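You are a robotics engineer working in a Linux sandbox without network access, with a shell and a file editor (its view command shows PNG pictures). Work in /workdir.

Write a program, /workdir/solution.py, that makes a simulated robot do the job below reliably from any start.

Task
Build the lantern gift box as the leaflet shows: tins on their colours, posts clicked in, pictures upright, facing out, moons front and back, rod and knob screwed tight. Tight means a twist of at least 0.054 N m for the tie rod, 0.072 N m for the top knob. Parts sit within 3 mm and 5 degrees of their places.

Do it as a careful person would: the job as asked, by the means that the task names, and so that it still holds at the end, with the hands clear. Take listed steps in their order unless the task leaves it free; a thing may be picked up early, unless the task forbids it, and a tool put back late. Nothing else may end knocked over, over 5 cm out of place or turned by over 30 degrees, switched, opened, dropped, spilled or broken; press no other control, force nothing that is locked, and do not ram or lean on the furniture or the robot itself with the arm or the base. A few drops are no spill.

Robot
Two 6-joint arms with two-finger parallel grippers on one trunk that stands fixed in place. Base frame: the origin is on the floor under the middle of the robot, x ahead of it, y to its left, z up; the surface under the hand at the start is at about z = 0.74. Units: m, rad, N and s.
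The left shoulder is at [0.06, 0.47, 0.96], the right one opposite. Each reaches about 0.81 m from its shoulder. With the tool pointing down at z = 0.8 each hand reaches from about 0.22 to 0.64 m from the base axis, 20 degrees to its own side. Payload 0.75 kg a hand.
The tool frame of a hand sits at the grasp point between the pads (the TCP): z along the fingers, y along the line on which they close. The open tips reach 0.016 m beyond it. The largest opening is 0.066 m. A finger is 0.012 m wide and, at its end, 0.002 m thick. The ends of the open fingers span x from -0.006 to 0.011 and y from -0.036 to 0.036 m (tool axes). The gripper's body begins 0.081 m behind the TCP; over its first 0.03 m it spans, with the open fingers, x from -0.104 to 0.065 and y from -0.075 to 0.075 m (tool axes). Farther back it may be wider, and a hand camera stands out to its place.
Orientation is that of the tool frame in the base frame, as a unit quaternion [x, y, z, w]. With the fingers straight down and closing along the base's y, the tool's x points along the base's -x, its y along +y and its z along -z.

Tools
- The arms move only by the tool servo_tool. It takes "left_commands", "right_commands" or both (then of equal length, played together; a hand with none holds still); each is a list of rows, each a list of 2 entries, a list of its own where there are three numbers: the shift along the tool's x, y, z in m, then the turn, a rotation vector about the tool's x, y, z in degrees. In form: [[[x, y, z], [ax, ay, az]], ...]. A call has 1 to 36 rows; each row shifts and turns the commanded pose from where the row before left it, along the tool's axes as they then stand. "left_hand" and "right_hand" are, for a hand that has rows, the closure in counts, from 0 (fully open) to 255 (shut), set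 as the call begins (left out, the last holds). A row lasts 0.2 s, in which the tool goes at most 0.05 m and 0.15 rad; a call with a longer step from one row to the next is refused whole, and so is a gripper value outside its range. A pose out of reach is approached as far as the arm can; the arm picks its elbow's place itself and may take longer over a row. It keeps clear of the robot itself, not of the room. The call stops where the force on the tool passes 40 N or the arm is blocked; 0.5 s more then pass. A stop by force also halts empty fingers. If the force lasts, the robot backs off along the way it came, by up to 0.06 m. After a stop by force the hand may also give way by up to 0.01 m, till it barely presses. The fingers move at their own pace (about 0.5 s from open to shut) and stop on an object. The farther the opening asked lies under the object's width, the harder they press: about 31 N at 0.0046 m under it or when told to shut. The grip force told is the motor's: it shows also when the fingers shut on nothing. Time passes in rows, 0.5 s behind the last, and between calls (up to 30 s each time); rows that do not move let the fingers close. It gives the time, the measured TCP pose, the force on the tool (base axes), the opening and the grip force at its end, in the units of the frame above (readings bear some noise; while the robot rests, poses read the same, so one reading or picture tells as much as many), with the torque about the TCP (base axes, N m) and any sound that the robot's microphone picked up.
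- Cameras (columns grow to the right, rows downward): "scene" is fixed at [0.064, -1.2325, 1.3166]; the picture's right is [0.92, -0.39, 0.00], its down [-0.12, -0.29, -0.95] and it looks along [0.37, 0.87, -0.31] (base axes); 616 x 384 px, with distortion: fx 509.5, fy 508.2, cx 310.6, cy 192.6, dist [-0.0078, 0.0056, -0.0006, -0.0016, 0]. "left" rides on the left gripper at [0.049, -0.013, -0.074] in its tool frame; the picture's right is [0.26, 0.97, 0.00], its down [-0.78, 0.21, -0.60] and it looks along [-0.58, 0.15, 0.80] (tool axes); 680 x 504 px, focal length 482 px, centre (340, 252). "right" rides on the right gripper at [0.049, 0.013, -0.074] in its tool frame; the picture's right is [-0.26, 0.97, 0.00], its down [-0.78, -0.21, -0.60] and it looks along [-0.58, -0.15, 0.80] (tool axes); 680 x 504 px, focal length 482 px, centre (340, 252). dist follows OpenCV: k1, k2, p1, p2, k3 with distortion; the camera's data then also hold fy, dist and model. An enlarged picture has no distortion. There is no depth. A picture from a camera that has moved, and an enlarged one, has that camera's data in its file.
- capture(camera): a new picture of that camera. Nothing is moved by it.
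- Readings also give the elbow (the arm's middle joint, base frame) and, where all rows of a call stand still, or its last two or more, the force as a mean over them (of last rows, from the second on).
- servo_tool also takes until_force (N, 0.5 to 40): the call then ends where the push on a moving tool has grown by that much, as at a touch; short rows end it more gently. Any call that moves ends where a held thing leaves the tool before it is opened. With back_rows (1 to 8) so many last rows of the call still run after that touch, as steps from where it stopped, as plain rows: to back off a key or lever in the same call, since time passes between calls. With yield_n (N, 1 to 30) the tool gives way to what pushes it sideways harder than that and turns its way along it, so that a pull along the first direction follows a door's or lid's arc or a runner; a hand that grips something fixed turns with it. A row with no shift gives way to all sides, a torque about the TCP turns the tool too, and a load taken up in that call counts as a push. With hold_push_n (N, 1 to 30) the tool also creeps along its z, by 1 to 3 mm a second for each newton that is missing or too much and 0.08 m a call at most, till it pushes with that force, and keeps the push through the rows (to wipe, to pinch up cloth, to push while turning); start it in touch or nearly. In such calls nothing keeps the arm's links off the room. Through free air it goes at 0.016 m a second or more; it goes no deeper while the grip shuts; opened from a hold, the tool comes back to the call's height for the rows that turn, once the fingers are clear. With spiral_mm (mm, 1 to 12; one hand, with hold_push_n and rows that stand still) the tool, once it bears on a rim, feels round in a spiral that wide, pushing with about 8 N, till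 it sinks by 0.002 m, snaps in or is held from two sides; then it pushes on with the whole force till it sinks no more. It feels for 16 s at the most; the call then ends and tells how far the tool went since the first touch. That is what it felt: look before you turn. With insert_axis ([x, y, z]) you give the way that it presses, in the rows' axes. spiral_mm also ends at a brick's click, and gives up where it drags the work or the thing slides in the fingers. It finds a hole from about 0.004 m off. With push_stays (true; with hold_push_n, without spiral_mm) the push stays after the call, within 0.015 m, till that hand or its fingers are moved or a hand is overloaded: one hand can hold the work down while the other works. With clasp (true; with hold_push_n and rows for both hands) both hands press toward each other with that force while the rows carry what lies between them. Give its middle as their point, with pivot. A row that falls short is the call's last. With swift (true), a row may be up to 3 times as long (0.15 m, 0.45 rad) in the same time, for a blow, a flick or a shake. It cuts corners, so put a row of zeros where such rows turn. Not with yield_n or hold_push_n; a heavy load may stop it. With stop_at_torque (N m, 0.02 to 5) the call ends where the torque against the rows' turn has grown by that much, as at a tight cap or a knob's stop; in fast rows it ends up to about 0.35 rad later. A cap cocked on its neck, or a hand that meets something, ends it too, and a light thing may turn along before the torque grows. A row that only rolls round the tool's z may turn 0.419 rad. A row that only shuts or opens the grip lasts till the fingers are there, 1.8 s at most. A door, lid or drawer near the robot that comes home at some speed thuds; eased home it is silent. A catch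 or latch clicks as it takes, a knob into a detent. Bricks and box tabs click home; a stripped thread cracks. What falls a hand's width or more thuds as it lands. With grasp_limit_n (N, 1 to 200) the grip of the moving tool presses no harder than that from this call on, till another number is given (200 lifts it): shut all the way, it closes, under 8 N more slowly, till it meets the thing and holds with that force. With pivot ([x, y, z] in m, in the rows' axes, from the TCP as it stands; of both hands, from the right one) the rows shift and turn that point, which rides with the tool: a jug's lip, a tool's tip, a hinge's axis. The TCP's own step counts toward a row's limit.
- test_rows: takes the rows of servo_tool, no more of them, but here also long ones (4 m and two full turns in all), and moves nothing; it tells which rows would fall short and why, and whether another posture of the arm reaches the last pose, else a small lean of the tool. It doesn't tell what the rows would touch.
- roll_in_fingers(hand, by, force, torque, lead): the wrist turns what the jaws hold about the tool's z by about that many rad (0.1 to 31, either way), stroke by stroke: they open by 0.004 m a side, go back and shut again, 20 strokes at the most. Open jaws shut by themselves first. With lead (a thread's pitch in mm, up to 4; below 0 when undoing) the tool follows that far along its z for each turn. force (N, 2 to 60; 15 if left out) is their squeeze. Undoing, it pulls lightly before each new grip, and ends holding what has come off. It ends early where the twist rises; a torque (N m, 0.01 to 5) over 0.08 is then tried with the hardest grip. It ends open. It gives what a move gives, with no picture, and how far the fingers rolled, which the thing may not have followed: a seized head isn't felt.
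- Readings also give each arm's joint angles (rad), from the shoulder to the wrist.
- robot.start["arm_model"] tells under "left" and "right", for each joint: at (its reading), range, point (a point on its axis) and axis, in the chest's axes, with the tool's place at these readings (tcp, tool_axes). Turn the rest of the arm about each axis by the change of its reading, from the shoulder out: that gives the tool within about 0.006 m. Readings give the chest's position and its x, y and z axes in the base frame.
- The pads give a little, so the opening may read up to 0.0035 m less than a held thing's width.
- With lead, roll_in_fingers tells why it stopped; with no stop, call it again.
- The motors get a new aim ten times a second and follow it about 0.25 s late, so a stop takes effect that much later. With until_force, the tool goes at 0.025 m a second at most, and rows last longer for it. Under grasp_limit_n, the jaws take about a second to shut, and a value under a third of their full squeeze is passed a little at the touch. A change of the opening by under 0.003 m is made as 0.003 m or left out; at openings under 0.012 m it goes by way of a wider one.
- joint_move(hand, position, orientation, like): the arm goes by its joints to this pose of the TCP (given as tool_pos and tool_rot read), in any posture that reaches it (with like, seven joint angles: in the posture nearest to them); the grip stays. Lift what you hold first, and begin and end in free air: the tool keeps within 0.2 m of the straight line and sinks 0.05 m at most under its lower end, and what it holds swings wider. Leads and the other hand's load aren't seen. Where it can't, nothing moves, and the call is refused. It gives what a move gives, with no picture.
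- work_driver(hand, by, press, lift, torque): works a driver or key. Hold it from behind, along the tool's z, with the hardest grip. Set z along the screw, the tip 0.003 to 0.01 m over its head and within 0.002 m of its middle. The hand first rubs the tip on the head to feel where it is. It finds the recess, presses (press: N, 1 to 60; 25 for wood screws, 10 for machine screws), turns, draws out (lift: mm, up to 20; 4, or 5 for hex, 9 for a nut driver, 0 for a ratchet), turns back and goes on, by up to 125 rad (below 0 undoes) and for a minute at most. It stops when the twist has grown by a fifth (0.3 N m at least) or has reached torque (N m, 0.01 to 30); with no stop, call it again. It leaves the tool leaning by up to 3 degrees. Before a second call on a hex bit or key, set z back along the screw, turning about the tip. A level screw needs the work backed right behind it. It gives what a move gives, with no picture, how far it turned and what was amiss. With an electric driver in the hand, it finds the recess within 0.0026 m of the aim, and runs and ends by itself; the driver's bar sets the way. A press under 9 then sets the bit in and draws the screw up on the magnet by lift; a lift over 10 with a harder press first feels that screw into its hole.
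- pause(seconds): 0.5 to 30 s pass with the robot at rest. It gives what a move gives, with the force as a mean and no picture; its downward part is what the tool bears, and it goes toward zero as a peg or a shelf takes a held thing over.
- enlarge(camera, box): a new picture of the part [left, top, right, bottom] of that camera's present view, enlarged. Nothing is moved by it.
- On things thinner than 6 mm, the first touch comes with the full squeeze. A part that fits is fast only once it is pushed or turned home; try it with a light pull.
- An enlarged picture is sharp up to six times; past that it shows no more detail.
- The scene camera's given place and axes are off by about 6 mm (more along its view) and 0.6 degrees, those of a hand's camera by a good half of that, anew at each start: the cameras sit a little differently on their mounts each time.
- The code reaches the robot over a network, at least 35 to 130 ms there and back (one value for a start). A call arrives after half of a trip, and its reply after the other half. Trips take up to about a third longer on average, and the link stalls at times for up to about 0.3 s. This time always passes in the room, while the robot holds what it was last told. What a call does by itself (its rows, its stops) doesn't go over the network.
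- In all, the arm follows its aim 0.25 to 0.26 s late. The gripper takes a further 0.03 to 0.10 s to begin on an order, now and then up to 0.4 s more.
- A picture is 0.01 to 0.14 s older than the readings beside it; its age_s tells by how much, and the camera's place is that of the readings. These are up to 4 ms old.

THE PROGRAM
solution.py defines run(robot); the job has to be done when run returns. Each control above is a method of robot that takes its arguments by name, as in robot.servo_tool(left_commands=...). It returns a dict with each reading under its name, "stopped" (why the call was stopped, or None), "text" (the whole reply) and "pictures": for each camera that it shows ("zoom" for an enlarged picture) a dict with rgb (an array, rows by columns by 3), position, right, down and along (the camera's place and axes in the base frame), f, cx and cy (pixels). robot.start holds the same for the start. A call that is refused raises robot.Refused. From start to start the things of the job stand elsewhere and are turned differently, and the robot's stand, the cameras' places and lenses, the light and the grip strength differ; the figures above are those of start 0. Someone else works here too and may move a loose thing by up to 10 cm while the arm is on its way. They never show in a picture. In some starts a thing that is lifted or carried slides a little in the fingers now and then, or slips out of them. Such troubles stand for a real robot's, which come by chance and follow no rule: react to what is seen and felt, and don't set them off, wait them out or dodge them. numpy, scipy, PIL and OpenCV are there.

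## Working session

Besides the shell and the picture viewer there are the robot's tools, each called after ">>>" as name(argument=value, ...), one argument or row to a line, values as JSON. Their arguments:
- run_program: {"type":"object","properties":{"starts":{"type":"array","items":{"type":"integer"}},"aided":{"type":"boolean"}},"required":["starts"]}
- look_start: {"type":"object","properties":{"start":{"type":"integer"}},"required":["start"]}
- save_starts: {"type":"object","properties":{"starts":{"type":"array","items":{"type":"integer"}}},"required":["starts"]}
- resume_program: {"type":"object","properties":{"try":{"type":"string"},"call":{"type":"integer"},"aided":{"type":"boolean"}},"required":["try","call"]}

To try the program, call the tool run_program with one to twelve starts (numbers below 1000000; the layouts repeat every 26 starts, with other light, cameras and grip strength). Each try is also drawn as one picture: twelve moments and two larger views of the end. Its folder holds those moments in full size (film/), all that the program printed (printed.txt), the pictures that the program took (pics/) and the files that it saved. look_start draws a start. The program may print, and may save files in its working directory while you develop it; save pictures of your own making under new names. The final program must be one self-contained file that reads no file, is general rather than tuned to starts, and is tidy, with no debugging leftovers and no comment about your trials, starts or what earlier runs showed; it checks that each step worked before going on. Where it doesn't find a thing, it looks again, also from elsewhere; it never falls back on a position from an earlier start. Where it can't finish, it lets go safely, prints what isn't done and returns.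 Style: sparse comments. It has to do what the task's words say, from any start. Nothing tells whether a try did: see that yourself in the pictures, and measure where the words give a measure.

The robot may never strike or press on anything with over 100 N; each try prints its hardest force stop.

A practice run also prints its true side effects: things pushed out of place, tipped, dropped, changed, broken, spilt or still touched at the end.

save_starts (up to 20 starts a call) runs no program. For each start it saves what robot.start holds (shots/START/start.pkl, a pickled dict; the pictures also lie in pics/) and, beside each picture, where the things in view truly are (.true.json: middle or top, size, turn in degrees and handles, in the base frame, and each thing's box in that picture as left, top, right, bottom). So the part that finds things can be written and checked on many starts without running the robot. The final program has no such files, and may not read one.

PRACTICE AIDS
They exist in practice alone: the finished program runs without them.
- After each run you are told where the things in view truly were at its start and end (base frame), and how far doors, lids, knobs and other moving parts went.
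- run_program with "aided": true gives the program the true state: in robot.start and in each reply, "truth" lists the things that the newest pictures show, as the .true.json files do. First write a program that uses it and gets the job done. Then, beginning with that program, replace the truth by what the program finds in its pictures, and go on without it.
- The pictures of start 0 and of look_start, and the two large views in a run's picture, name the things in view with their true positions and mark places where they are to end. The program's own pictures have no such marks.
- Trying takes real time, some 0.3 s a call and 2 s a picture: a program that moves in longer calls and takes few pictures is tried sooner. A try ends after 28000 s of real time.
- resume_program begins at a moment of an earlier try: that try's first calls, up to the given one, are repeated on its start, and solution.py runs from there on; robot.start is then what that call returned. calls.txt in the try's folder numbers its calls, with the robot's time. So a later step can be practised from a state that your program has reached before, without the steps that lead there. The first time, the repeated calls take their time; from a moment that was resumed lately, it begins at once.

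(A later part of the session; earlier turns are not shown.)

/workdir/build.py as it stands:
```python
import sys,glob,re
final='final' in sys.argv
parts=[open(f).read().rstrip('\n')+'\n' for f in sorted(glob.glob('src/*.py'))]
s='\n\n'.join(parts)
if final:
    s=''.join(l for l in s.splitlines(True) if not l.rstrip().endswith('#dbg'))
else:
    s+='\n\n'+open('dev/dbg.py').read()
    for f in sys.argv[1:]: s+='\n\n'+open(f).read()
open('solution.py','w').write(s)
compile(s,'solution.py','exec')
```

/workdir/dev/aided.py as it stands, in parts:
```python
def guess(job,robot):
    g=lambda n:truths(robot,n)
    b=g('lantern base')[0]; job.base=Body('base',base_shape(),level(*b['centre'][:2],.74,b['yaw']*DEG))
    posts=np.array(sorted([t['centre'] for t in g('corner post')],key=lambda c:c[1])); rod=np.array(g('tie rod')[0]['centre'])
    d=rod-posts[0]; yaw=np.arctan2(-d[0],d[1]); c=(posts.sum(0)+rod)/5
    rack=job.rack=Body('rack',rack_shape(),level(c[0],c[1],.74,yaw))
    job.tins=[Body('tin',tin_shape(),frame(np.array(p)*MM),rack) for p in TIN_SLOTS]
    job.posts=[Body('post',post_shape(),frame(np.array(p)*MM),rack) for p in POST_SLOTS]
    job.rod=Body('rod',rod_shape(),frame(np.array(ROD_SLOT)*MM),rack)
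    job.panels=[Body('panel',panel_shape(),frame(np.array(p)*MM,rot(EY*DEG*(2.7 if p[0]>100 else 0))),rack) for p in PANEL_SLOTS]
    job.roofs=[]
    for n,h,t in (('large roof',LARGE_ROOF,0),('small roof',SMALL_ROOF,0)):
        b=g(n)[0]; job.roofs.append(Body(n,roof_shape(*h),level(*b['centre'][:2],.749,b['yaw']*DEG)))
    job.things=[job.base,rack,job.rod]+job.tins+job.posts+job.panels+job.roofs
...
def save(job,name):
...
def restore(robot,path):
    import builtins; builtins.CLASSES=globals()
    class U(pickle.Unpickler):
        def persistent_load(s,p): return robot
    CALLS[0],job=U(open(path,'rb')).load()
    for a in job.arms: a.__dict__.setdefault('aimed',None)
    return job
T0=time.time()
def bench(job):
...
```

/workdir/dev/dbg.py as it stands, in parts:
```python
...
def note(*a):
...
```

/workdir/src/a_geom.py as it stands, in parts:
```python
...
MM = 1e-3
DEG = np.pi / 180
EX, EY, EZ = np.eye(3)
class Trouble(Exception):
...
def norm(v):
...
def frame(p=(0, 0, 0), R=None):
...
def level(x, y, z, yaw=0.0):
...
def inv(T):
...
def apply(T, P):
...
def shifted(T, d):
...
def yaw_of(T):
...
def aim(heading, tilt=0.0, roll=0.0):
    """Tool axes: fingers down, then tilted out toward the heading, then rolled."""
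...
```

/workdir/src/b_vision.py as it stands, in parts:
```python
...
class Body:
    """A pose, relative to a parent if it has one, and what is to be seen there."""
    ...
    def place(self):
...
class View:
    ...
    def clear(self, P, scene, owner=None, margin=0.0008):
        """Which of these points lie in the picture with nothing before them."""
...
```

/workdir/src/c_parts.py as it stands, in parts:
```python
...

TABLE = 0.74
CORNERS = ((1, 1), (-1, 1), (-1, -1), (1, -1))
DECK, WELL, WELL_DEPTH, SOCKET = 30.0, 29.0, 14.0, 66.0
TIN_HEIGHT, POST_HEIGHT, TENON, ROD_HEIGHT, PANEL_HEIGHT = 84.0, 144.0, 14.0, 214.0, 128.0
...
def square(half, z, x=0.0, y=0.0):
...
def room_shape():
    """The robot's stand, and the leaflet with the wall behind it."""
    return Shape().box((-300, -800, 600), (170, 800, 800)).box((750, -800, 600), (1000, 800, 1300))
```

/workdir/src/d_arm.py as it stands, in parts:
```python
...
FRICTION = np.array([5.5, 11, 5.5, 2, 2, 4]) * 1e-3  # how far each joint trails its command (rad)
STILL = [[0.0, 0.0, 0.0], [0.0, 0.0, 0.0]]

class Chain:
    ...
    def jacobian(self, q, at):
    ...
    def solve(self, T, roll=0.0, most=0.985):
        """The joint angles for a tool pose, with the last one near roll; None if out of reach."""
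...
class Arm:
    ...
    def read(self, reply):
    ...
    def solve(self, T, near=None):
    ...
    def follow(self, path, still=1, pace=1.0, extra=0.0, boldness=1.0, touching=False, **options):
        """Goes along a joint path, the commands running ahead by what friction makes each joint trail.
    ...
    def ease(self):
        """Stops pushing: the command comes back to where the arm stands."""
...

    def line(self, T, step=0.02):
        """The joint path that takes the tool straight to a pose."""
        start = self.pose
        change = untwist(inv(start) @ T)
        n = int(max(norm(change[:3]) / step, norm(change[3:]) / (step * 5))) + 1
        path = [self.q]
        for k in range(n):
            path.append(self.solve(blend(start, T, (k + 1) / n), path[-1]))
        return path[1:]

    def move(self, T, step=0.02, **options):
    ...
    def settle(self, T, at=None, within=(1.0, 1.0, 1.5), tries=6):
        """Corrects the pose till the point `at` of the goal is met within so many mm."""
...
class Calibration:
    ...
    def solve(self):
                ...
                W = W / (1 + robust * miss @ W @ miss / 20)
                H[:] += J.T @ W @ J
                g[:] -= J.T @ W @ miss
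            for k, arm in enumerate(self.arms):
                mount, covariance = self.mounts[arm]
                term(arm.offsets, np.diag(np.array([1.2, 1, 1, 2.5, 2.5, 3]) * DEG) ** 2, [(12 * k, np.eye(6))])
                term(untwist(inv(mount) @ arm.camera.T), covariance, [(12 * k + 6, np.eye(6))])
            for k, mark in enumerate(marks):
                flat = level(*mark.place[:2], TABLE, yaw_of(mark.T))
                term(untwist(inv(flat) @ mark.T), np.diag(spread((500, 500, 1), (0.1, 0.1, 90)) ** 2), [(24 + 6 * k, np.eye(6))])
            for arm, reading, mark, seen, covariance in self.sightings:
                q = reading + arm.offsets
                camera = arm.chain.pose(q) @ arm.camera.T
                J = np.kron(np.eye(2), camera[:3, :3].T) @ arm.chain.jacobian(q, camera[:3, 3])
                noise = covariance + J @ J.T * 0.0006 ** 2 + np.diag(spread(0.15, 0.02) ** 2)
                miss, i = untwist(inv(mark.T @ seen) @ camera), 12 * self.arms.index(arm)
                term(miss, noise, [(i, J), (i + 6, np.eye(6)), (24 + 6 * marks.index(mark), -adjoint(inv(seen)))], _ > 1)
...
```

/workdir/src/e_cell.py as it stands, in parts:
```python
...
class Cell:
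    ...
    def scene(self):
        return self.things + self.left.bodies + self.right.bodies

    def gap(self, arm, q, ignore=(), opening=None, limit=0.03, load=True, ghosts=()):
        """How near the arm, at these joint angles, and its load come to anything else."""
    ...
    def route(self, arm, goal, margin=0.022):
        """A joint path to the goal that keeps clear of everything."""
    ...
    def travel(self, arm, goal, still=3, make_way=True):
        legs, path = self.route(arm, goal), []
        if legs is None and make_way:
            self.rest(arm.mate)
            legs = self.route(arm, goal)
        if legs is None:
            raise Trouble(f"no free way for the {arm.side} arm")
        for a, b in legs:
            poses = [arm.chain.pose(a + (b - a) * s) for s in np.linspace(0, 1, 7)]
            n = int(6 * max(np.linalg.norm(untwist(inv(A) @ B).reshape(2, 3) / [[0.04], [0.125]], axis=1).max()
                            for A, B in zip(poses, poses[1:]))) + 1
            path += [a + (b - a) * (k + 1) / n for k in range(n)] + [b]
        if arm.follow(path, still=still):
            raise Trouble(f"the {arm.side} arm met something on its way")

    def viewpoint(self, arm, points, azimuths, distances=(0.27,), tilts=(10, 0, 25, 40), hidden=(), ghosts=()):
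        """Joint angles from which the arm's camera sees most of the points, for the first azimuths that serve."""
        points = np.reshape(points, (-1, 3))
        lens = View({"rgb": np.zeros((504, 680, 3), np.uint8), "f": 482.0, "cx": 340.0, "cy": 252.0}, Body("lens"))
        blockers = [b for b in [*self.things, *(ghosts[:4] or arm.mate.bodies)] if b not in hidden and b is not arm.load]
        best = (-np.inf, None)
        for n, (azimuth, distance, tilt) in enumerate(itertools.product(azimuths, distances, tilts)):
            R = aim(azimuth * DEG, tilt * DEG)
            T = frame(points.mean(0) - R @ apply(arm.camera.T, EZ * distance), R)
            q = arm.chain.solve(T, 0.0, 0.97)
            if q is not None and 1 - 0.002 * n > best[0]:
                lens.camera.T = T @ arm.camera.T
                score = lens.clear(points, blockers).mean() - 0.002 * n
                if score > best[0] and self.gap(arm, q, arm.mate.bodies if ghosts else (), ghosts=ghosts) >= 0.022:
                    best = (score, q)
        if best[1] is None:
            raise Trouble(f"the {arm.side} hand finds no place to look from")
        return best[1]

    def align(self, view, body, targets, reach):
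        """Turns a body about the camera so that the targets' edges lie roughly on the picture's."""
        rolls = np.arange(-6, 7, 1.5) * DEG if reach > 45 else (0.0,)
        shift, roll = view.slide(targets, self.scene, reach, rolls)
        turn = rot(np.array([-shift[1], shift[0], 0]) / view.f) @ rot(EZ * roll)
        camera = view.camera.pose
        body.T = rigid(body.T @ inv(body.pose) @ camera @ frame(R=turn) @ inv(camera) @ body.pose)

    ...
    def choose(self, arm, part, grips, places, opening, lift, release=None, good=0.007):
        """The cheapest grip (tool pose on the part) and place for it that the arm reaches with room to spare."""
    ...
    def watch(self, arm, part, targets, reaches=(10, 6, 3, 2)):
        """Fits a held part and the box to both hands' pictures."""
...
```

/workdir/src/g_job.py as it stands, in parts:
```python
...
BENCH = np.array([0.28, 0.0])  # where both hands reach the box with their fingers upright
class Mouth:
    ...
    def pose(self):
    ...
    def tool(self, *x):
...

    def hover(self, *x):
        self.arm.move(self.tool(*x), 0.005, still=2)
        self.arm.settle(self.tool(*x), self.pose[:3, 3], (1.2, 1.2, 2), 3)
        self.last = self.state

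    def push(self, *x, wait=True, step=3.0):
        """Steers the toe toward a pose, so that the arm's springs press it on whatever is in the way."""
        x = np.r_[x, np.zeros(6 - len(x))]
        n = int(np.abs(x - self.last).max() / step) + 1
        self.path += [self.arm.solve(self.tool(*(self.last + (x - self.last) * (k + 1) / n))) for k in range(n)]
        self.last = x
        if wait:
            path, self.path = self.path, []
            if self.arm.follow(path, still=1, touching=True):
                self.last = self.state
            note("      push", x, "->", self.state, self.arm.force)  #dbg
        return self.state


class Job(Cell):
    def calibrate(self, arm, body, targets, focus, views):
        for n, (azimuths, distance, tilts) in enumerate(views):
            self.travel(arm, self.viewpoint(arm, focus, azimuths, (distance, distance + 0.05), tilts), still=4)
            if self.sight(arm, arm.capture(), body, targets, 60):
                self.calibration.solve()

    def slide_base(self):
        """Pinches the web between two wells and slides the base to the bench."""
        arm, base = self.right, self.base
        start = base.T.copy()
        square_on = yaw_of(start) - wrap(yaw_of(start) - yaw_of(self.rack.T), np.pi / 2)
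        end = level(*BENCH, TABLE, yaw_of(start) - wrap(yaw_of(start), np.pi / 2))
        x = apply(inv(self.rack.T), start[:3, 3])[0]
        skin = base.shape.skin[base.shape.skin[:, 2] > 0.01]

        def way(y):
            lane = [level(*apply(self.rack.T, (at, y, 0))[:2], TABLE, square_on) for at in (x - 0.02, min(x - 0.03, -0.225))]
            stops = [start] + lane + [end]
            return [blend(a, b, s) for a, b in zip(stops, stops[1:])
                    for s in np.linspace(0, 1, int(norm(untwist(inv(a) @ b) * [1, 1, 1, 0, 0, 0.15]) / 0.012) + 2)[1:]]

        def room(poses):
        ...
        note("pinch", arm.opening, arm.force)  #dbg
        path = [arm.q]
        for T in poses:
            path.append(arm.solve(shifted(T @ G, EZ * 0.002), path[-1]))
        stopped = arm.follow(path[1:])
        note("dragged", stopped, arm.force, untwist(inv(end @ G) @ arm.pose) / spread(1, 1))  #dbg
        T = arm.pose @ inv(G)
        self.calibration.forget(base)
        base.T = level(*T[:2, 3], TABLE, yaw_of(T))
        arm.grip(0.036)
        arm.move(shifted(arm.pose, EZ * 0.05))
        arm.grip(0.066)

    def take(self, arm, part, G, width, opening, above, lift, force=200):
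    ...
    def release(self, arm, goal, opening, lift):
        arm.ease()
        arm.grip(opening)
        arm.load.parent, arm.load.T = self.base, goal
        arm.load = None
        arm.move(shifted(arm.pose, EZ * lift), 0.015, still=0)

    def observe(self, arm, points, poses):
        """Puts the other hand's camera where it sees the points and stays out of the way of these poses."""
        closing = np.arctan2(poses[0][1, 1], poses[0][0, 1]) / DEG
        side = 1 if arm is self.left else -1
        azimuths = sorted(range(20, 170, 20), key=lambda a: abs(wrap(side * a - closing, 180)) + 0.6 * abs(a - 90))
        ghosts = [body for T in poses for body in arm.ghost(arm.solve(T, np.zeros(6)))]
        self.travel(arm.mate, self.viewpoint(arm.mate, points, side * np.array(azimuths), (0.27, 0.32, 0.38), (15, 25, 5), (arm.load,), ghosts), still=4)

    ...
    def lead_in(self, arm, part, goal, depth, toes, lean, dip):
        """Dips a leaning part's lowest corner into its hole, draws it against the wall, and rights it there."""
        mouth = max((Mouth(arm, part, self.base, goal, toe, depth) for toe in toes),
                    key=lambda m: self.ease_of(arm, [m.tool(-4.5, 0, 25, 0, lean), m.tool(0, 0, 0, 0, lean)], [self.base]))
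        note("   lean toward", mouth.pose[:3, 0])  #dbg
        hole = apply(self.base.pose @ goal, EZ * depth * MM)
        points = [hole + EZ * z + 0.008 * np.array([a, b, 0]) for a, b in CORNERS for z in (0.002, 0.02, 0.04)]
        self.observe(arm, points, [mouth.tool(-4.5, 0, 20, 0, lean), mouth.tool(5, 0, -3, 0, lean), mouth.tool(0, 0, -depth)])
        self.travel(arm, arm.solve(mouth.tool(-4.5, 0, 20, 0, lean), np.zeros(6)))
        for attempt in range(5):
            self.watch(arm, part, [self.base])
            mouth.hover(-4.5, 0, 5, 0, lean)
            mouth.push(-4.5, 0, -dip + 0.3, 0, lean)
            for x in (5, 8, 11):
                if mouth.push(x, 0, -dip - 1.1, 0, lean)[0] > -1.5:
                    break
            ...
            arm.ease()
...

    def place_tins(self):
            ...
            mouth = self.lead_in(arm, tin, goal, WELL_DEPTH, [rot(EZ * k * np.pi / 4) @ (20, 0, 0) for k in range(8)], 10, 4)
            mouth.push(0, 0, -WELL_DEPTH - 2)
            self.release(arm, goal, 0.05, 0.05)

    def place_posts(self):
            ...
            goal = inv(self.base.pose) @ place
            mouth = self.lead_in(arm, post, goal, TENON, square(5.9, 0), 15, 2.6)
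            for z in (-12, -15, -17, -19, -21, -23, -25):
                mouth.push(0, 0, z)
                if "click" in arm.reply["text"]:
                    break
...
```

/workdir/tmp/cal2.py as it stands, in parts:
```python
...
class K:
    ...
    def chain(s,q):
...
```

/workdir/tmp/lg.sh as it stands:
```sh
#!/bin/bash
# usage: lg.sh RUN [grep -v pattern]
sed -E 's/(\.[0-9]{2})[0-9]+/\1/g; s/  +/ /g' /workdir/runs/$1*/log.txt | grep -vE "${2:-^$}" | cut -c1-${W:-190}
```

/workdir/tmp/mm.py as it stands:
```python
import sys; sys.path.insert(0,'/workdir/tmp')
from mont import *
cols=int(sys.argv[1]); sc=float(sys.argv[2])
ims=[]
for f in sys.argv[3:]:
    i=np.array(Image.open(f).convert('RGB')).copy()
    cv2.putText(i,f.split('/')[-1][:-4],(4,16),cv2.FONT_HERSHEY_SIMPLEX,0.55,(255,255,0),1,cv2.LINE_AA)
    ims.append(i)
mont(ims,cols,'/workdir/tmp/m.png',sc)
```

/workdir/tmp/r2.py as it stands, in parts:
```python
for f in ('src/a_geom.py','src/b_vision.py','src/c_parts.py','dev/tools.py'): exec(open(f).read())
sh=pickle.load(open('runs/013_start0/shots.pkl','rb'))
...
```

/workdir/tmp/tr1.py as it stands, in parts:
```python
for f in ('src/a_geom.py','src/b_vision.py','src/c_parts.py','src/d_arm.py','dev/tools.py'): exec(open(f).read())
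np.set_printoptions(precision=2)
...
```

```bash
cd /workdir && python - <<'E'
s=open('src/c_parts.py').read()
s=s.replace("(170, 800, 800))","(178, 800, 836))")
s=s.replace("TABLE = 0.74\n","TABLE = 0.74\nFEET = 0.002  # under the base (m)\n")
open('src/c_parts.py','w').write(s)
s=open('src/d_arm.py').read()
s=s.replace("STILL = [[","STIFFNESS = np.array([110, 270, 240, 20, 37, 10])  # N m / rad\nSTILL = [[")
s=s.replace('''    def line(self, T''','''    def strain(self, force, at):
        """How far the joints' commands must lie beyond them to push with a force."""
        return self.chain.jacobian(self.q, at)[:3].T @ force / STIFFNESS

    def line(self, T''')
s=s.replace("flat = level(*mark.place[:2], TABLE, yaw_of(mark.T))","flat = level(*mark.place[:2], TABLE + FEET * (mark.name == \"base\"), yaw_of(mark.T))")
open('src/d_arm.py','w').write(s)
s=open('src/e_cell.py').read()
s=s.replace("return self.things + self.left.bodies + self.right.bodies","return [self.room] + self.things + self.left.bodies + self.right.bodies")
a=s.index('    def viewpoint('); b=s.index('    def align(')
s=s[:a]+'''    def viewpoint(self, arm, points, azimuths, distances=(0.27,), tilts=(10, 0, 25, 40), hidden=(), ghosts=(), stay=False):
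        """Joint angles from which the arm's camera sees most of the points, for the first azimuths that serve."""
        points = np.reshape(points, (-1, 3))
        hand = Body("hand", arm.hand.shape)
        lens = View({"rgb": np.zeros((504, 680, 3), np.uint8), "f": 482.0, "cx": 340.0, "cy": 252.0}, Body("lens", None, arm.camera.T, hand))
        blockers = [b for b in [hand, self.room, *self.things, *arm.mate.bodies] if b not in hidden and b is not arm.load]
        options = [(0.0, arm.q)] if stay and norm(arm.camera.place - points.mean(0)) < max(distances) else []
        for (i, azimuth), (j, distance), (k, tilt) in itertools.product(*map(enumerate, (azimuths, distances, tilts))):
            R = aim(azimuth * DEG, tilt * DEG)
            q = arm.chain.solve(frame(points.mean(0) - R @ apply(arm.camera.T, EZ * distance), R), 0.0, 0.97)
            if q is not None:
                options.append((0.05 + 0.02 * i + 0.04 * j + 0.01 * k, q))
        best = (-np.inf, None)
        for cost, q in sorted(options, key=lambda o: o[0]):
            if 1 - cost > best[0]:
                hand.T = arm.chain.pose(q)
                score = lens.clear(points, blockers, margin=0.002).mean() - cost
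                if score > best[0] and self.gap(arm, q, ghosts=ghosts) >= 0.022:
                    best = (score, q)
        if best[1] is None:
            raise Trouble(f"the {arm.side} hand finds no place to look from")
        note("   viewpoint", round(best[0], 2), best[1] is arm.q)  #dbg
        return best[1]

'''+s[b:]
s=s.replace("        legs, path = self.route(arm, goal), []\n","        if goal is arm.q:\n            return\n        legs, path = self.route(arm, goal), []\n")
open('src/e_cell.py','w').write(s)
s=open('src/g_job.py').read()
s=s.replace("(arm.load,), ghosts), still=4)","(arm.load,), ghosts, True), still=4)")
s=s.replace('''        self.observe(arm, points, [mouth.tool(-4.5, 0, 20, 0, lean), mouth.tool(5, 0, -3, 0, lean), mouth.tool(0, 0, -depth)])
        self.travel(arm, arm.solve(mouth.tool(-4.5, 0, 20, 0, lean), np.zeros(6)))
''','''        self.travel(arm, arm.solve(mouth.tool(-4.5, 0, 15, 0, lean), np.zeros(6)))
        self.observe(arm, points, [mouth.tool(5, 0, -3, 0, lean), mouth.tool(0, 0, -depth)])
''')
s=s.replace('''    def push(self, *x, wait=True, step=3.0):''','''    def push(self, *x, force=0.0, wait=True, step=3.0):''')
s=s.replace('''        x = np.r_[x, np.zeros(6 - len(x))]
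        n = int(np.abs(x - self.last).max() / step) + 1
        self.path += [self.arm.solve(self.tool(*(self.last + (x - self.last) * (k + 1) / n))) for k in range(n)]
''','''        x = np.r_[x, np.zeros(6 - len(x)), force]
        n = int(np.abs(x - self.last).max() / step) + 1
        for y in np.linspace(self.last, x, n + 1)[1:]:
            self.path.append(self.arm.solve(self.tool(*y[:6])) + self.arm.strain(-EZ * y[6], self.part.place))
''')
s=s.replace("self.last = self.state","self.last = np.r_[self.state, 0]")
s=s.replace('''            for z in (-12, -15, -17, -19, -21, -23, -25):
                mouth.push(0, 0, z)
''','''            for force in (0, 6, 12, 17, 22, 27, 32):
                mouth.push(0, 0, -TENON, force=force)
''')
s=s.replace("level(*BENCH, TABLE,","level(*BENCH, TABLE + FEET,").replace("(at, y, 0))[:2], TABLE,","(at, y, 0))[:2], TABLE + FEET,").replace("level(*T[:2, 3], TABLE,","level(*T[:2, 3], TABLE + FEET,")
open('src/g_job.py','w').write(s)
s=open('dev/aided.py').read()
s=s.replace("level(*b['centre'][:2],.74,b['yaw']*DEG))","level(*b['centre'][:2],.742,b['yaw']*DEG))")
s=s.replace("    return job\n","    job.room.shape=room_shape()\n    return job\n")
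open('dev/aided.py','w').write(s)
E
cat > dev/e5.py <<'E'
def run(robot):
    try:
        job=restore(robot,'/workdir/runs/021_start0/tins.pkl')
        job.place_posts(); save(job,'posts')
    finally:
        pickle.dump(TRACE,open('trace.pkl','wb'))
E
python build.py dev/aided.py dev/e5.py
```

```text
(no output)
```

>>> resume_program(
  try="021_start0",
  call=153,
)

```text
start 0: the program ran to its end; ended at 661 s after 172 calls; force stops 0; side effects: none; picture: runs/022_start0/film.png
truly, at the start (base frame, m): lantern base middle [0.548, -0.011, 0.76], turned -102.0 degrees; tea tin middle [0.447, 0.213, 0.799], turned -90.0 degrees; tea tin middle [0.447, 0.349, 0.799], turned -90.0 degrees; tea tin middle [0.447, 0.145, 0.799], turned -90.0 degrees; tea tin middle [0.447, 0.281, 0.799], turned -90.0 degrees; moon panel middle [0.602, 0.316, 0.815], turned -90.0 degrees; blossom panel middle [0.602, 0.18, 0.815], turned -90.0 degrees; moon panel middle [0.665, 0.316, 0.815], turned -90.0 degrees; blossom panel middle [0.665, 0.18, 0.815], turned -90.0 degrees; large roof middle [0.635, -0.305, 0.775], turned -91.0 degrees; small roof middle [0.428, -0.205, 0.766], turned 127.0 degrees; corner post middle [0.522, 0.3, 0.825], turned -90.0 degrees; corner post middle [0.522, 0.248, 0.825], turned -90.0 degrees; corner post middle [0.522, 0.196, 0.825], turned -90.0 degrees; corner post middle [0.522, 0.144, 0.825], turned -90.0 degrees; tie rod middle [0.522, 0.352, 0.852], turned -90.0 degrees
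truly, at the end (base frame, m): lantern base middle [0.285, -0.004, 0.76], turned -90.0 degrees; tea tin middle [0.256, 0.024, 0.8], turned -133.0 degrees; tea tin middle [0.257, -0.034, 0.8], turned -92.0 degrees; tea tin middle [0.315, -0.033, 0.8], turned -135.0 degrees; tea tin middle [0.314, 0.024, 0.8], turned -135.0 degrees; moon panel middle [0.602, 0.316, 0.815], turned -90.0 degrees; blossom panel middle [0.602, 0.18, 0.815], turned -90.0 degrees; moon panel middle [0.665, 0.316, 0.815], turned -90.0 degrees; blossom panel middle [0.665, 0.18, 0.815], turned -90.0 degrees; large roof middle [0.635, -0.305, 0.775], turned -91.0 degrees; small roof middle [0.428, -0.205, 0.766], turned 127.0 degrees; corner post middle [0.22, -0.071, 0.83], turned 90.0 degrees; corner post middle [0.352, -0.07, 0.83], turned 89.0 degrees; corner post middle [0.219, 0.061, 0.83], turned -89.0 degrees; corner post middle [0.351, 0.062, 0.83], turned -90.0 degrees; tie rod middle [0.522, 0.352, 0.852], turned -90.0 degrees
```

```bash
cd /workdir && tmp/lg.sh 022 'settle|take |gripped|choose'
```

```text
[153] POST -1 1
[164] lean toward [-0.71 0.7 -0. ]
[165] viewpoint 0.8 False
[168] watch post [(148, 0.54), (212, 0.57), (408, 0.99), (94, 0.93)] [-1.46 0.1 -0.85 -0.57 0.51 0.77] [-0.13 -0.24 -0.17 0.03 0.01 -0.03] doubt [0.11 0.15 0.19]
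[170] push [-4.5 0. -2.3 0. 15. 0. 0. ] -> [-5.77 0.45 -1.31 0.29 15.31 -0.01] [-0.9 0. 7.7]
[171] push [ 5. 0. -3.7 0. 15. 0. 0. ] -> [-0.02 -0.57 -2.29 0.21 15.81 0. ] [ 7.6 -8. -3.2]
[172] push [ 2. 0. -7.6 0. 0. 0. 0. ] -> [ 1.38 -0.77 -7.35 0.41 -0.23 -0.28] [ 5.9 -5.7 -1.4]
[173] push [ 0. 0. -14. 0. 0. 0. 0.] -> [ -1.2 -0.02 -12.06 0.41 0.17 -0.31] [-5.5 8.3 3.9]
[174] push [ 0. 0. -14. 0. 0. 0. 6.] -> [ -1.19 -0.04 -12.48 0.22 0.17 -0.5 ] [ 0. 1.4 10.2]
[175] left servo_tool heard: snap
[175] push [ 0. 0. -14. 0. 0. 0. 12.] -> [ -0.7 0.13 -13.27 0.14 0.08 -0.58] [-0.7 1.5 16. ]
[176] push [ 0. 0. -14. 0. 0. 0. 17.] -> [ -0.6 -0.05 -13.36 0.05 0.07 -0.67] [ 0.2 0.2 19.8]
[177] push [ 0. 0. -14. 0. 0. 0. 22.] -> [ -0.55 -0.19 -13.64 0.04 0.11 -0.67] [ 2.8 -3.5 23.8]
[178] push [ 0. 0. -14. 0. 0. 0. 27.] -> [ 0.1 -0.5 -15.03 -0.17 -0.02 -0.83] [ 3.1 -4.1 24.4]
[179] push [ 0. 0. -14. 0. 0. 0. 32.] -> [ 7.25 -5.88 -32.69 -0.93 -1.65 -0.87] [ 10.3 -10.6 17.7]
[181] watch post [(61, 0.32), (84, 0.30), (365, 0.98), (112, 1.0)] [-3.83 -0.17 -0.37 -0.5 -4.72 -0.26] [-0.24 -0.1 -0.03 0. -0.05 0.29] doubt [0.21 0.75 0.63]
[181] seen [ -1.63 1.66 -32.26 2. 2. -0.79]
[184] POST -1 -1
[194] lean toward [-0.71 0.7 -0. ]
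[195] viewpoint 0.78 False
[198] watch post [(151, 0.56), (178, 0.53), (295, 0.97), (220, 0.96)] [-0.86 -0.39 -0.22 -0.52 -0.61 0.88] [-0.37 -0.4 0.26 -0.07 -0.01 -0.04] doubt [0.12 0.22 0.29]
[203] push [-4.5 0. -2.3 0. 15. 0. 0. ] -> [-7.68 0.55 0.55 0.18 15.7 -0.37] [-0.3 -1.3 2.9]
[204] push [ 5. 0. -3.7 0. 15. 0. 0. ] -> [-0.36 -0.07 -1.31 0.07 15.93 -0.29] [ 3.6 -7.1 -2.3]
[205] push [ 2. 0. -7.6 0. 0. 0. 0. ] -> [-3.66 1.2 -2.22 0.18 1.12 -0.39] [ 3.3 -5.9 -1. ]
[209] watch post [(106, 0.42), (198, 0.56), (292, 0.97), (187, 0.97)] [-0.64 0.23 -0.61 0.8 1.79 0.01] [ 0.14 0.35 -0.2 -0.09 0.07 -0.04] doubt [0.1 0.25 0.34]
[212] push [-4.5 0. -2.3 0. 15. 0. 0. ] -> [-5.57 0.71 -0.82 0.1 15.31 0.19] [0. 2.9 6.1]
[213] push [ 5. 0. -3.7 0. 15. 0. 0. ] -> [ 2.29 -0.65 -3.29 -0.04 15.38 -0.09] [ 4.5 -6.9 -3.2]
[214] push [ 2. 0. -7.6 0. 0. 0. 0. ] -> [ 2.73 -1.48 -9.51 -0.18 -0.27 0.12] [ 4.4 -6.1 -1.6]
[215] push [ 0. 0. -14. 0. 0. 0. 0.] -> [ -0.95 0.12 -12.72 -0.01 0.18 0.08] [-4.9 7.7 7.4]
[216] push [ 0. 0. -14. 0. 0. 0. 6.] -> [ -1.48 0.35 -12.78 0.05 0.28 0.05] [ 0.1 -3.7 15.4]
[217] left servo_tool heard: snap
[217] push [ 0. 0. -14. 0. 0. 0. 12.] -> [ -0.21 -0.04 -13.96 0.1 0.02 -0.18] [ 0.9 -3. 15.9]
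[218] push [ 0. 0. -14. 0. 0. 0. 17.] -> [ 0.69 -0.86 -17.22 -0.09 -0.27 -0.19] [ 1.5 -5.3 17.6]
[219] push [ 0. 0. -14. 0. 0. 0. 22.] -> [ 1.99 -1.51 -20.59 -0.23 -0.59 -0.19] [ 2.6 -7.2 16.3]
[220] push [ 0. 0. -14. 0. 0. 0. 27.] -> [ 3.7 -2.85 -25.81 -0.51 -1. -0.22] [ 2. -7.8 15.7]
[221] push [ 0. 0. -14. 0. 0. 0. 32.] -> [ 5.58 -4.42 -29.69 -0.7 -1.39 -0.13] [ 2.3 -5.9 15.2]
[223] watch post [(72, 0.37), (162, 0.58), (256, 0.96), (214, 0.98)] [-4.77 -0.16 -1.59 -0.67 -2.39 0.27] [-0. -0.07 -0.02 -0.05 0.01 0.02] doubt [0.14 0.46 0.69]
[223] seen [ -1.05 0.7 -28.18 0.47 0.73 -0.42]
[226] POST 1 1
[236] lean toward [-0.7 -0.71 0. ]
[237] viewpoint 0.88 False
[240] watch post [(116, 0.75), (236, 0.66), (112, 0.93), (0, 0.0)] [-0.24 0.58 -1.42 0.05 0.57 -0.82] [ 0.22 -0.44 0.14 -0.03 -0.02 -0. ] doubt [1.25 0.35 0.8 ]
[245] push [-4.5 0. -2.3 0. 15. 0. 0. ] -> [-4.38 0.47 -1.08 0.3 14.99 -0.26] [ 2.2 -3.5 0.8]
[246] push [ 5. 0. -3.7 0. 15. 0. 0. ] -> [-0.33 1.3 -0.13 -0.06 15.24 0.2 ] [-5.7 15. -0.2]
[247] push [ 2. 0. -7.6 0. 0. 0. 0. ] -> [ 2.32 1.86 -2.35 0.5 0.04 -0.06] [-4.6 8.2 0.9]
[251] watch post [(139, 0.81), (224, 0.66), (110, 0.93), (0, 0.0)] [-0.1 -0.16 0.13 -0.78 2.64 -0.03] [-0.52 -0.11 0.05 -0.06 -0.01 0.08] doubt [1.1 0.32 0.74]
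[256] push [-4.5 0. -2.3 0. 15. 0. 0. ] -> [-3.08 2.7 0.01 0.69 14.75 0.05] [ 0.5 -2.8 2.5]
[257] push [ 5. 0. -3.7 0. 15. 0. 0. ] -> [-0.53 2.7 -1.74 0.2 15.01 0.03] [-3.5 10.5 0.6]
[258] push [ 2. 0. -7.6 0. 0. 0. 0. ] -> [ 3.16 2.55 -8.1 0.49 -0.16 0.09] [-3.5 6.4 -0.9]
[259] push [ 0. 0. -14. 0. 0. 0. 0.] -> [ 3.15 3.02 -10.37 0.71 -0.09 0.05] [ 0.2 -3.4 2.2]
[260] push [ 0. 0. -14. 0. 0. 0. 6.] -> [ 0.55 0.65 -12.72 0.31 0.21 -0.23] [-2.6 0.8 8. ]
[261] push [ 0. 0. -14. 0. 0. 0. 12.] -> [ -0.39 0.03 -13.01 0.23 0.52 -0.39] [-1.2 -0.8 14.2]
[262] left servo_tool heard: snap
[262] push [ 0. 0. -14. 0. 0. 0. 17.] -> [ -1.39 0.27 -13.95 0.34 0.8 -0.52] [ 0.9 -4.5 16.1]
[263] push [ 0. 0. -14. 0. 0. 0. 22.] -> [ -1.69 0.37 -14. 0.38 0.91 -0.58] [ 5.5 -11.1 20.6]
[264] push [ 0. 0. -14. 0. 0. 0. 27.] -> [ -2.74 -0.84 -15.22 0.22 1.45 -0.53] [ 2.5 -8.7 21.4]
[265] push [ 0. 0. -14. 0. 0. 0. 32.] -> [ -8.23 -6.86 -27.01 -1.3 2.1 -0.51] [ 6.3 -12.3 23.5]
[267] watch post [(44, 0.34), (145, 0.42), (90, 0.88), (32, 1.0)] [-2.74 0.04 1.16 0.03 -2.69 -0.1 ] [-0.5 0.76 -0.2 -0.01 0.01 -0.01] doubt [0.16 0.35 4.04]
[267] seen [ -2.15 -2.14 -26.81 0.52 0.07 -0.42]
[270] POST 1 -1
[279] lean toward [-0.71 0.7 0. ]
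[282] viewpoint 0.89 False
[285] watch post [(51, 0.21), (202, 0.67), (373, 0.94), (50, 0.94)] [-0.36 0.13 0.02 0.16 0.34 -0.3 ] [ 0.46 -0.29 -0.18 -0.01 0.02 0.01] doubt [0.22 0.24 0.32]
[289] push [-4.5 0. -2.3 0. 15. 0. 0. ] -> [-3.07 -0.28 -2.09 -0.26 14.78 -0.2 ] [-0.8 0.6 3.8]
[290] push [ 5. 0. -3.7 0. 15. 0. 0. ] -> [ 2.3 -1.01 -3.12 -0.08 15.39 0.12] [ 3.6 -10.7 -1.2]
[291] push [ 2. 0. -7.6 0. 0. 0. 0. ] -> [ 0.21 4.23 -0.09 0.34 0.53 -0.41] [ 4.3 -10.5 5.6]
[295] watch post [(70, 0.26), (194, 0.63), (369, 0.94), (79, 1.0)] [ 0.03 0.01 -0.18 0.15 0.55 -0.27] [ 0.35 -0.13 -0.33 0.05 0.01 0.01] doubt [0.19 0.25 0.36]
[300] push [-4.5 0. -2.3 0. 15. 0. 0. ] -> [-3.88 -0.27 -1.19 0.04 14.84 0.07] [-1.3 1.2 4.9]
[301] push [ 5. 0. -3.7 0. 15. 0. 0. ] -> [ 2.02 -0.67 -2.54 0.08 15.43 -0.09] [ 4. -10.4 -1.9]
[302] push [ 2. 0. -7.6 0. 0. 0. 0. ] -> [-0.23 3.31 0.47 0.58 0.48 0.2 ] [ 2.2 -9.1 5.5]
[306] watch post [(74, 0.28), (192, 0.62), (367, 0.94), (82, 1.0)] [ 0.01 -0.04 -0.25 -0.07 0.97 -0.08] [-0.52 0.1 0.32 0.03 0.01 -0.01] doubt [0.18 0.23 0.36]
[311] push [-4.5 0. -2.3 0. 15. 0. 0. ] -> [-7.98 2.26 -0.87 0.24 15.19 -0.02] [-0.8 -0.8 6.3]
[312] push [ 5. 0. -3.7 0. 15. 0. 0. ] -> [ 0.49 0.2 -3.33 0.14 15.26 0.32] [ 2.1 -9.4 -1.3]
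[313] push [ 2. 0. -7.6 0. 0. 0. 0. ] -> [ 0.26 0.61 -12.18 -0.05 -0.32 -0.09] [ 4.4 -12.9 -1. ]
[314] push [ 0. 0. -14. 0. 0. 0. 0.] -> [ -2.81 2.52 -12.38 0.27 0.29 -0.1 ] [-4. 8.9 2.5]
[315] push [ 0. 0. -14. 0. 0. 0. 6.] -> [ -3.17 2.57 -12.77 0.29 0.34 -0.18] [-0.8 -1.6 10.8]
[316] left servo_tool heard: snap
[316] push [ 0. 0. -14. 0. 0. 0. 12.] -> [ -1. 0.78 -13.59 0.08 -0.05 -0.17] [-1. 1.7 14.5]
[317] push [ 0. 0. -14. 0. 0. 0. 17.] -> [ 0.13 0.02 -13.92 -0.07 -0.25 -0.17] [-1.8 3.6 19.1]
[318] push [ 0. 0. -14. 0. 0. 0. 22.] -> [ 0.04 -0.05 -14.58 -0.07 -0.24 -0.21] [ 0.9 -6.3 24.9]
[319] push [ 0. 0. -14. 0. 0. 0. 27.] -> [ 1.12 -0.79 -18.26 -0.24 -0.52 -0.33] [-0.5 -2.3 23.8]
[320] push [ 0. 0. -14. 0. 0. 0. 32.] -> [ 4.95 -4.78 -29.66 -1.12 -1.48 -0.3 ] [ 1.5 -6.4 19.7]
[322] watch post [(32, 0.18), (96, 0.35), (352, 0.94), (21, 0.21)] [-2.44 -0.16 0.78 -0.38 -2.42 -0.14] [-0.1 0.21 0.08 0.05 0.03 -0.1 ] doubt [0.26 0.55 0.75]
[322] seen [ -0.93 0.57 -30.56 0.4 0.47 -0.03]
[325] SAVED posts real 216
```

```bash
cd /workdir && python - <<'E'
s=open('src/g_job.py').read()
a=s.index('    def hover(self'); b=s.index('class Job(Cell)')
s=s[:a]+'''    def hover(self, *x):
        self.arm.move(self.tool(*x), 0.005, still=2)
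        self.arm.settle(self.tool(*x), self.pose[:3, 3], (1.2, 1.2, 2), 3)
        self.last = np.r_[self.state, 0, 0, 0]

    def push(self, *x, force=(0, 0, 0), wait=True, step=3.0):
        """Steers the toe toward a pose, with the arm's springs set to press it on with a force (N)."""
        x = np.r_[x, np.zeros(6 - len(x)), force]
        n = int(np.abs((x - self.last) * [1, 1, 1, 1, 1, 1, 3, 3, 1]).max() / step) + 1
        for y in np.linspace(self.last, x, n + 1)[1:]:
            strain = self.arm.strain(self.pose[:3, :3] @ y[6:], apply(self.pose, y[:3] * MM))
            self.path.append(self.arm.solve(self.tool(*y[:6])) + strain)
        self.last = x
        if wait:
            path, self.path = self.path, []
            if self.arm.follow(path, still=1, touching=True):
                self.last = np.r_[self.state, 0, 0, 0]
            note("      push", x[:6], x[6:], "->", self.state, self.arm.force)  #dbg
        return self.state


'''+s[b:]
a=s.index('            mouth.push(-4.5, 0, -dip + 0.3'); b=s.index('            arm.ease()\n            arm.move(shifted(arm.pose, EZ * 0.012)')
s=s[:a]+'''            mouth.push(-4.5, 0, -dip, 0, lean)
            mouth.push(0, 0, -dip - 0.5, 0, lean, wait=False)
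            for push in (1.2, 2.2, 3.2):
                if mouth.push(0, 0, -dip - 0.5, 0, lean, force=(push, 0, -1.5))[0] > -1.5:
                    break
            mouth.push(0, 0, -dip - 1, 0, 0.7 * lean, force=(1.5, 0, -3.5), wait=False)
            mouth.push(0, 0, -dip - 2, force=(1.5, 0, -3.5), wait=False)
            for sway in ((0, -2), (2, 0), (-2, 0), (0, 2), (0, -3.5)):
                if mouth.push(0, 0, -8, *sway, force=(0.8, 0, -3))[2] < -5:
                    return mouth
'''+s[b:]
s=s.replace('''            for force in (0, 6, 12, 17, 22, 27, 32):
                mouth.push(0, 0, -TENON, force=force)
                if "click" in arm.reply["text"]:
                    break
''','''            for force in (8, 13, 18, 23, 28):
                if mouth.push(0, 0, -TENON, force=(0, 0, -force))[2] < -TENON - 4 or "snap" in arm.reply["text"]:
                    break
''')
s=s.replace("mouth.push(0, 0, -WELL_DEPTH - 2)","mouth.push(0, 0, -WELL_DEPTH, force=(0, 0, -2))").replace("square(5.9, 0), 15, 2.6)","square(5.9, 0), 15, 2.4)")
open('src/g_job.py','w').write(s)
E
python build.py dev/aided.py dev/e5.py
```

```text
(no output)
```

>>> resume_program(
  try="021_start0",
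  call=153,
)

```text
start 0: the program ran to its end; ended at 576 s after 113 calls; force stops 0; side effects: none; picture: runs/023_start0/film.png
truly, at the start (base frame, m): lantern base middle [0.548, -0.011, 0.76], turned -102.0 degrees; tea tin middle [0.447, 0.213, 0.799], turned -90.0 degrees; tea tin middle [0.447, 0.349, 0.799], turned -90.0 degrees; tea tin middle [0.447, 0.145, 0.799], turned -90.0 degrees; tea tin middle [0.447, 0.281, 0.799], turned -90.0 degrees; moon panel middle [0.602, 0.316, 0.815], turned -90.0 degrees; blossom panel middle [0.602, 0.18, 0.815], turned -90.0 degrees; moon panel middle [0.665, 0.316, 0.815], turned -90.0 degrees; blossom panel middle [0.665, 0.18, 0.815], turned -90.0 degrees; large roof middle [0.635, -0.305, 0.775], turned -91.0 degrees; small roof middle [0.428, -0.205, 0.766], turned 127.0 degrees; corner post middle [0.522, 0.3, 0.825], turned -90.0 degrees; corner post middle [0.522, 0.248, 0.825], turned -90.0 degrees; corner post middle [0.522, 0.196, 0.825], turned -90.0 degrees; corner post middle [0.522, 0.144, 0.825], turned -90.0 degrees; tie rod middle [0.522, 0.352, 0.852], turned -90.0 degrees
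truly, at the end (base frame, m): lantern base middle [0.285, -0.003, 0.76], turned -89.0 degrees; tea tin middle [0.256, 0.025, 0.8], turned -133.0 degrees; tea tin middle [0.257, -0.033, 0.8], turned -92.0 degrees; tea tin middle [0.314, -0.032, 0.8], turned -133.0 degrees; tea tin middle [0.314, 0.025, 0.8], turned -135.0 degrees; moon panel middle [0.602, 0.316, 0.815], turned -90.0 degrees; blossom panel middle [0.602, 0.18, 0.815], turned -90.0 degrees; moon panel middle [0.665, 0.316, 0.815], turned -90.0 degrees; blossom panel middle [0.665, 0.18, 0.815], turned -90.0 degrees; large roof middle [0.635, -0.305, 0.775], turned -91.0 degrees; small roof middle [0.428, -0.205, 0.766], turned 127.0 degrees; corner post middle [0.22, -0.07, 0.83], turned 91.0 degrees; corner post middle [0.352, -0.069, 0.83], turned 90.0 degrees; corner post middle [0.219, 0.062, 0.83], turned -90.0 degrees; corner post middle [0.351, 0.063, 0.83], turned -90.0 degrees; top knob middle [0.475, -0.315, 0.767], turned -90.0 degrees
```

```bash
cd /workdir && tmp/lg.sh 023 'settle|take |gripped|choose|viewp|watch'
```

```text
[153] POST -1 1
[162] lean toward [-0.71 0.7 -0. ]
[170] push [-4.5 0. -2.4 0. 15. 0. ] [0. 0. 0.] -> [-5.34 0.64 -1.27 0. 15.41 -0.26] [-1.5 0. 4. ]
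[171] push [ 0. 0. -2.9 0. 15. 0. ] [ 1.2 0. -1.5] -> [-2.21 -0.18 -1.85 -0.04 15.36 -0.1 ] [ 5.1 -4.7 6.1]
[172] push [ 0. 0. -2.9 0. 15. 0. ] [ 2.2 0. -1.5] -> [ 2.53 -1.85 -3.82 -0.33 14.44 0.06] [ 3.6 -1.8 3. ]
[173] push [ 0. 0. -8. 0. -2. 0.] [ 0.8 0. -3. ] -> [ 3.87 -3.42 -10.73 -0.39 -2.57 0.31] [-3.8 5.9 1.5]
[174] push [ 0. 0. -14. 0. 0. 0.] [ 0. 0. -8.] -> [ -0.18 -2.7 -12.74 -0.51 -0.08 -0.14] [ 3.7 -3. 7.3]
[175] left servo_tool heard: snap
[175] push [ 0. 0. -14. 0. 0. 0.] [ 0. 0. -13.] -> [ -2.1 -1.3 -13.87 -0.36 0.44 -0.14] [ 0.9 0.8 12.9]
[177] seen [ -0.73 0.27 -16.18 -0.46 -0.56 0.32]
[180] POST -1 -1
[191] lean toward [-0.71 0.7 0. ]
[200] push [-4.5 0. -2.4 0. 15. 0. ] [0. 0. 0.] -> [-6.79 0.3 -0.86 0.02 15.17 0.24] [ 0.3 -0.7 2.7]
[201] push [ 0. 0. -2.9 0. 15. 0. ] [ 1.2 0. -1.5] -> [ 0.66 -0.48 -2.64 -0.11 14.86 0.61] [1.2 0.4 2.4]
[202] push [ 0. 0. -8. 0. -2. 0.] [ 0.8 0. -3. ] -> [ 2.24 -1.53 -9.98 -0.05 -2.68 0.66] [-2.3 6.5 0.7]
[203] push [ 0. 0. -14. 0. 0. 0.] [ 0. 0. -8.] -> [ -0.62 -0.92 -13.86 -0.03 -0.06 0.08] [ 2.1 -3.8 4.7]
[204] push [ 0. 0. -14. 0. 0. 0.] [ 0. 0. -13.] -> [ -0.79 -0.91 -14.14 -0.18 0.07 0.08] [ 0.4 -0.8 15.7]
[205] left servo_tool heard: snap
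[205] push [ 0. 0. -14. 0. 0. 0.] [ 0. 0. -18.] -> [ -0.95 -0.57 -14.92 -0.11 0.18 0.07] [ 0.9 -1.4 19.8]
[207] seen [ -0.29 0.35 -14.49 0.35 0.16 0.32]
[210] POST 1 1
[220] lean toward [-0.7 -0.71 -0. ]
[230] push [-4.5 0. -2.4 0. 15. 0. ] [0. 0. 0.] -> [-3.64 0.2 0.37 0.09 14.93 -0.29] [-2. 4.7 1.1]
[231] push [ 0. 0. -2.9 0. 15. 0. ] [ 1.2 0. -1.5] -> [ 0.97 0.7 -0.59 0.12 14.56 0.06] [0.1 2.9 4.2]
[232] push [ 0. 0. -8. 0. -2. 0.] [ 0.8 0. -3. ] -> [ 2.05 0.44 -6.37 -0.11 -2.65 0.31] [ 8.2 -12.4 -1.4]
[233] push [ 0. 0. -14. 0. 0. 0.] [ 0. 0. -8.] -> [ -1.52 -2.92 -12.84 -0.51 0.85 -0.92] [-2.6 4.2 7.2]
[234] push [ 0. 0. -14. 0. 0. 0.] [ 0. 0. -13.] -> [ -1.65 -2.51 -13.19 -0.27 0.9 -0.84] [ 2.6 -5.6 13.1]
[235] left servo_tool heard: snap
[235] push [ 0. 0. -14. 0. 0. 0.] [ 0. 0. -18.] -> [ -2.94 -2.38 -14.14 -0.16 1.32 -0.8 ] [ 4.5 -8.7 16.1]
[237] seen [ -0.03 0.28 -13.28 1.56 0.27 -0.25]
[240] POST 1 -1
[249] lean toward [-0.71 0.7 0. ]
[257] push [-4.5 0. -2.4 0. 15. 0. ] [0. 0. 0.] -> [-5.65 0.25 -1.43 0.04 15.04 0.49] [ 0.3 -0.7 4. ]
[258] push [ 0. 0. -2.9 0. 15. 0. ] [ 1.2 0. -1.5] -> [-0.19 -0.85 -2.53 0.05 14.71 0.64] [ 1.7 -1.9 5.9]
[259] push [ 0. 0. -8. 0. -2. 0.] [ 0.8 0. -3. ] -> [ 2.58 -0.54 -11.56 0.25 -2.87 0.54] [-1.1 5.3 1.1]
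[260] push [ 0. 0. -14. 0. 0. 0.] [ 0. 0. -8.] -> [ -1.12 -0.37 -13.05 0.02 -0.07 -0.06] [ 2.4 -8. 8.7]
[261] left servo_tool heard: snap
[261] push [ 0. 0. -14. 0. 0. 0.] [ 0. 0. -13.] -> [ -0.27 -0.53 -14.26 -0.12 -0.12 -0.16] [ 0.3 -1.7 18.1]
[263] seen [ 0.12 -0.27 -13.62 -0.23 -0.44 -0.3 ]
[266] SAVED posts real 125
```

```bash
cd /workdir && cat > dev/e6.py <<'E'
def run(robot):
    job=restore(robot,'/workdir/runs/023_start0/posts.pkl'); arm=job.left; rod=job.rod
    goal = frame(EZ*DECK*MM)
    grips = [(h/3, frame(EZ * h * MM, aim(heading * DEG))) for heading in range(-180,180,15) for h in (150,170,190)]
    places = [job.base.pose @ goal @ level(0, 0, 0, k * np.pi / 4) for k in range(8)]
    G, place = job.choose(arm, rod, grips, places, 0.034, (0.06, 0.08))
    note(G[:3,3]/MM)
    job.take(arm, rod, G, 0.012, 0.034, .24-G[2,3], 0.035)
    goal=job.goal=inv(job.base.pose)@place
    T=job.base.pose @ goal @ inv(rod.T)
    job.travel(arm, arm.solve(shifted(T, EZ * .085), np.zeros(6)))
    hole = apply(job.base.pose @ goal, EZ * .009)
    job.observe(arm, [hole + EZ * z + 0.004 * np.array([a, b, 0]) for a, b in CORNERS for z in (0.002, 0.02, 0.04)],[T])
    job.watch(arm, rod, [job.base])
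    arm.move(shifted(job.base.pose @ goal @ inv(rod.T), EZ * .02),.01,still=3)
    job.watch(arm, rod, [job.base])
    r=robot.enlarge(camera='right',box=[280,200,400,300]); CALLS[0]+=1
    save(job,'hover')
E
sed -i 's/range(20, 170, 20), key=lambda a: abs(wrap(side \* a - closing, 180)) + 0.6 \* abs(a - 90))/range(20, 170, 10), key=lambda a: abs(wrap(side * a - closing, 180)) + 0.6 * abs(a - 90))/' src/g_job.py; sed -i 's/0.05 + 0.02 \* i + 0.04/0.05 + 0.15 * i \/ len(azimuths) + 0.04/' src/e_cell.py
python build.py dev/aided.py dev/e6.py
```

```text
(no output)
```

>>> resume_program(
  try="023_start0",
  call=266,
)

```text
start 0: the program ran to its end; ended at 621 s after 22 calls; force stops 0; side effects: lb rod is still touched; picture: runs/024_start0/film.png
truly, at the start (base frame, m): lantern base middle [0.548, -0.011, 0.76], turned -102.0 degrees; tea tin middle [0.447, 0.213, 0.799], turned -90.0 degrees; tea tin middle [0.447, 0.349, 0.799], turned -90.0 degrees; tea tin middle [0.447, 0.145, 0.799], turned -90.0 degrees; tea tin middle [0.447, 0.281, 0.799], turned -90.0 degrees; moon panel middle [0.602, 0.316, 0.815], turned -90.0 degrees; blossom panel middle [0.602, 0.18, 0.815], turned -90.0 degrees; moon panel middle [0.665, 0.316, 0.815], turned -90.0 degrees; blossom panel middle [0.665, 0.18, 0.815], turned -90.0 degrees; large roof middle [0.635, -0.305, 0.775], turned -91.0 degrees; small roof middle [0.428, -0.205, 0.766], turned 127.0 degrees; corner post middle [0.522, 0.3, 0.825], turned -90.0 degrees; corner post middle [0.522, 0.248, 0.825], turned -90.0 degrees; corner post middle [0.522, 0.196, 0.825], turned -90.0 degrees; corner post middle [0.522, 0.144, 0.825], turned -90.0 degrees; tie rod middle [0.522, 0.352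, 0.852], turned -90.0 degrees
truly, at the end (base frame, m): lantern base middle [0.285, -0.003, 0.76], turned -89.0 degrees; tea tin middle [0.256, 0.025, 0.8], turned -133.0 degrees; tea tin middle [0.257, -0.033, 0.8], turned -92.0 degrees; tea tin middle [0.314, -0.032, 0.8], turned -133.0 degrees; tea tin middle [0.314, 0.025, 0.8], turned -135.0 degrees; moon panel middle [0.602, 0.316, 0.815], turned -90.0 degrees; blossom panel middle [0.602, 0.18, 0.815], turned -90.0 degrees; moon panel middle [0.665, 0.316, 0.815], turned -90.0 degrees; blossom panel middle [0.665, 0.18, 0.815], turned -90.0 degrees; large roof middle [0.635, -0.305, 0.775], turned -91.0 degrees; small roof middle [0.428, -0.205, 0.766], turned 127.0 degrees; corner post middle [0.22, -0.07, 0.83], turned 91.0 degrees; corner post middle [0.352, -0.069, 0.83], turned 90.0 degrees; corner post middle [0.219, 0.062, 0.83], turned -90.0 degrees; corner post middle [0.351, 0.063, 0.83], turned -90.0 degrees; tie rod middle [0.292, -0.002, 0.897], turned -134.0 degrees
```

```bash
cd /workdir && tmp/lg.sh 024; python tmp/mm.py 3 0.8 runs/024_start0/s*.jpg runs/024_start0/pics/*zoom.png
```

```text
[266] choose rod (53, 7.0, 338) pick z [-0. 0. -1.] put z [ 0. 0. -1.] put y [0.86 0.51 0. ]
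[266] [ 0. 0. 150.]
[270] take rod (62, 0.88) [ 0.56 -0.09 0.1 0.02 0.09 -0. ]
[273] settle 3 [-0.34 0.37 -0.39] [ 0.14 0.17 -0.43]
[277] settle 3 [ 1.38 -0.9 1.64] [-0.14 -0.31 0.09]
[278] gripped 0.01 [-0.29 0.13 -0.71 -0.09 -0.09 0.06]
[281] viewpoint 0.78 False
[284] watch rod [(64, 0.64), (106, 0.65), (240, 0.91), (103, 0.94)] [-0.79 -0.32 -1.22 -0.04 0.02 -0.01] [-0.2 0.32 0.44 0. -0.01 -0.03] doubt [0.29 0.41 0.57]
[287] watch rod [(77, 0.73), (91, 0.55), (236, 0.93), (103, 0.89)] [-0.21 0.05 0.07 -0.06 -0.4 0. ] [ 0.06 -0.63 0.48 0. 0.03 -0.01] doubt [0.32 0.5 0.39]
[288] SAVED hover real 110
```

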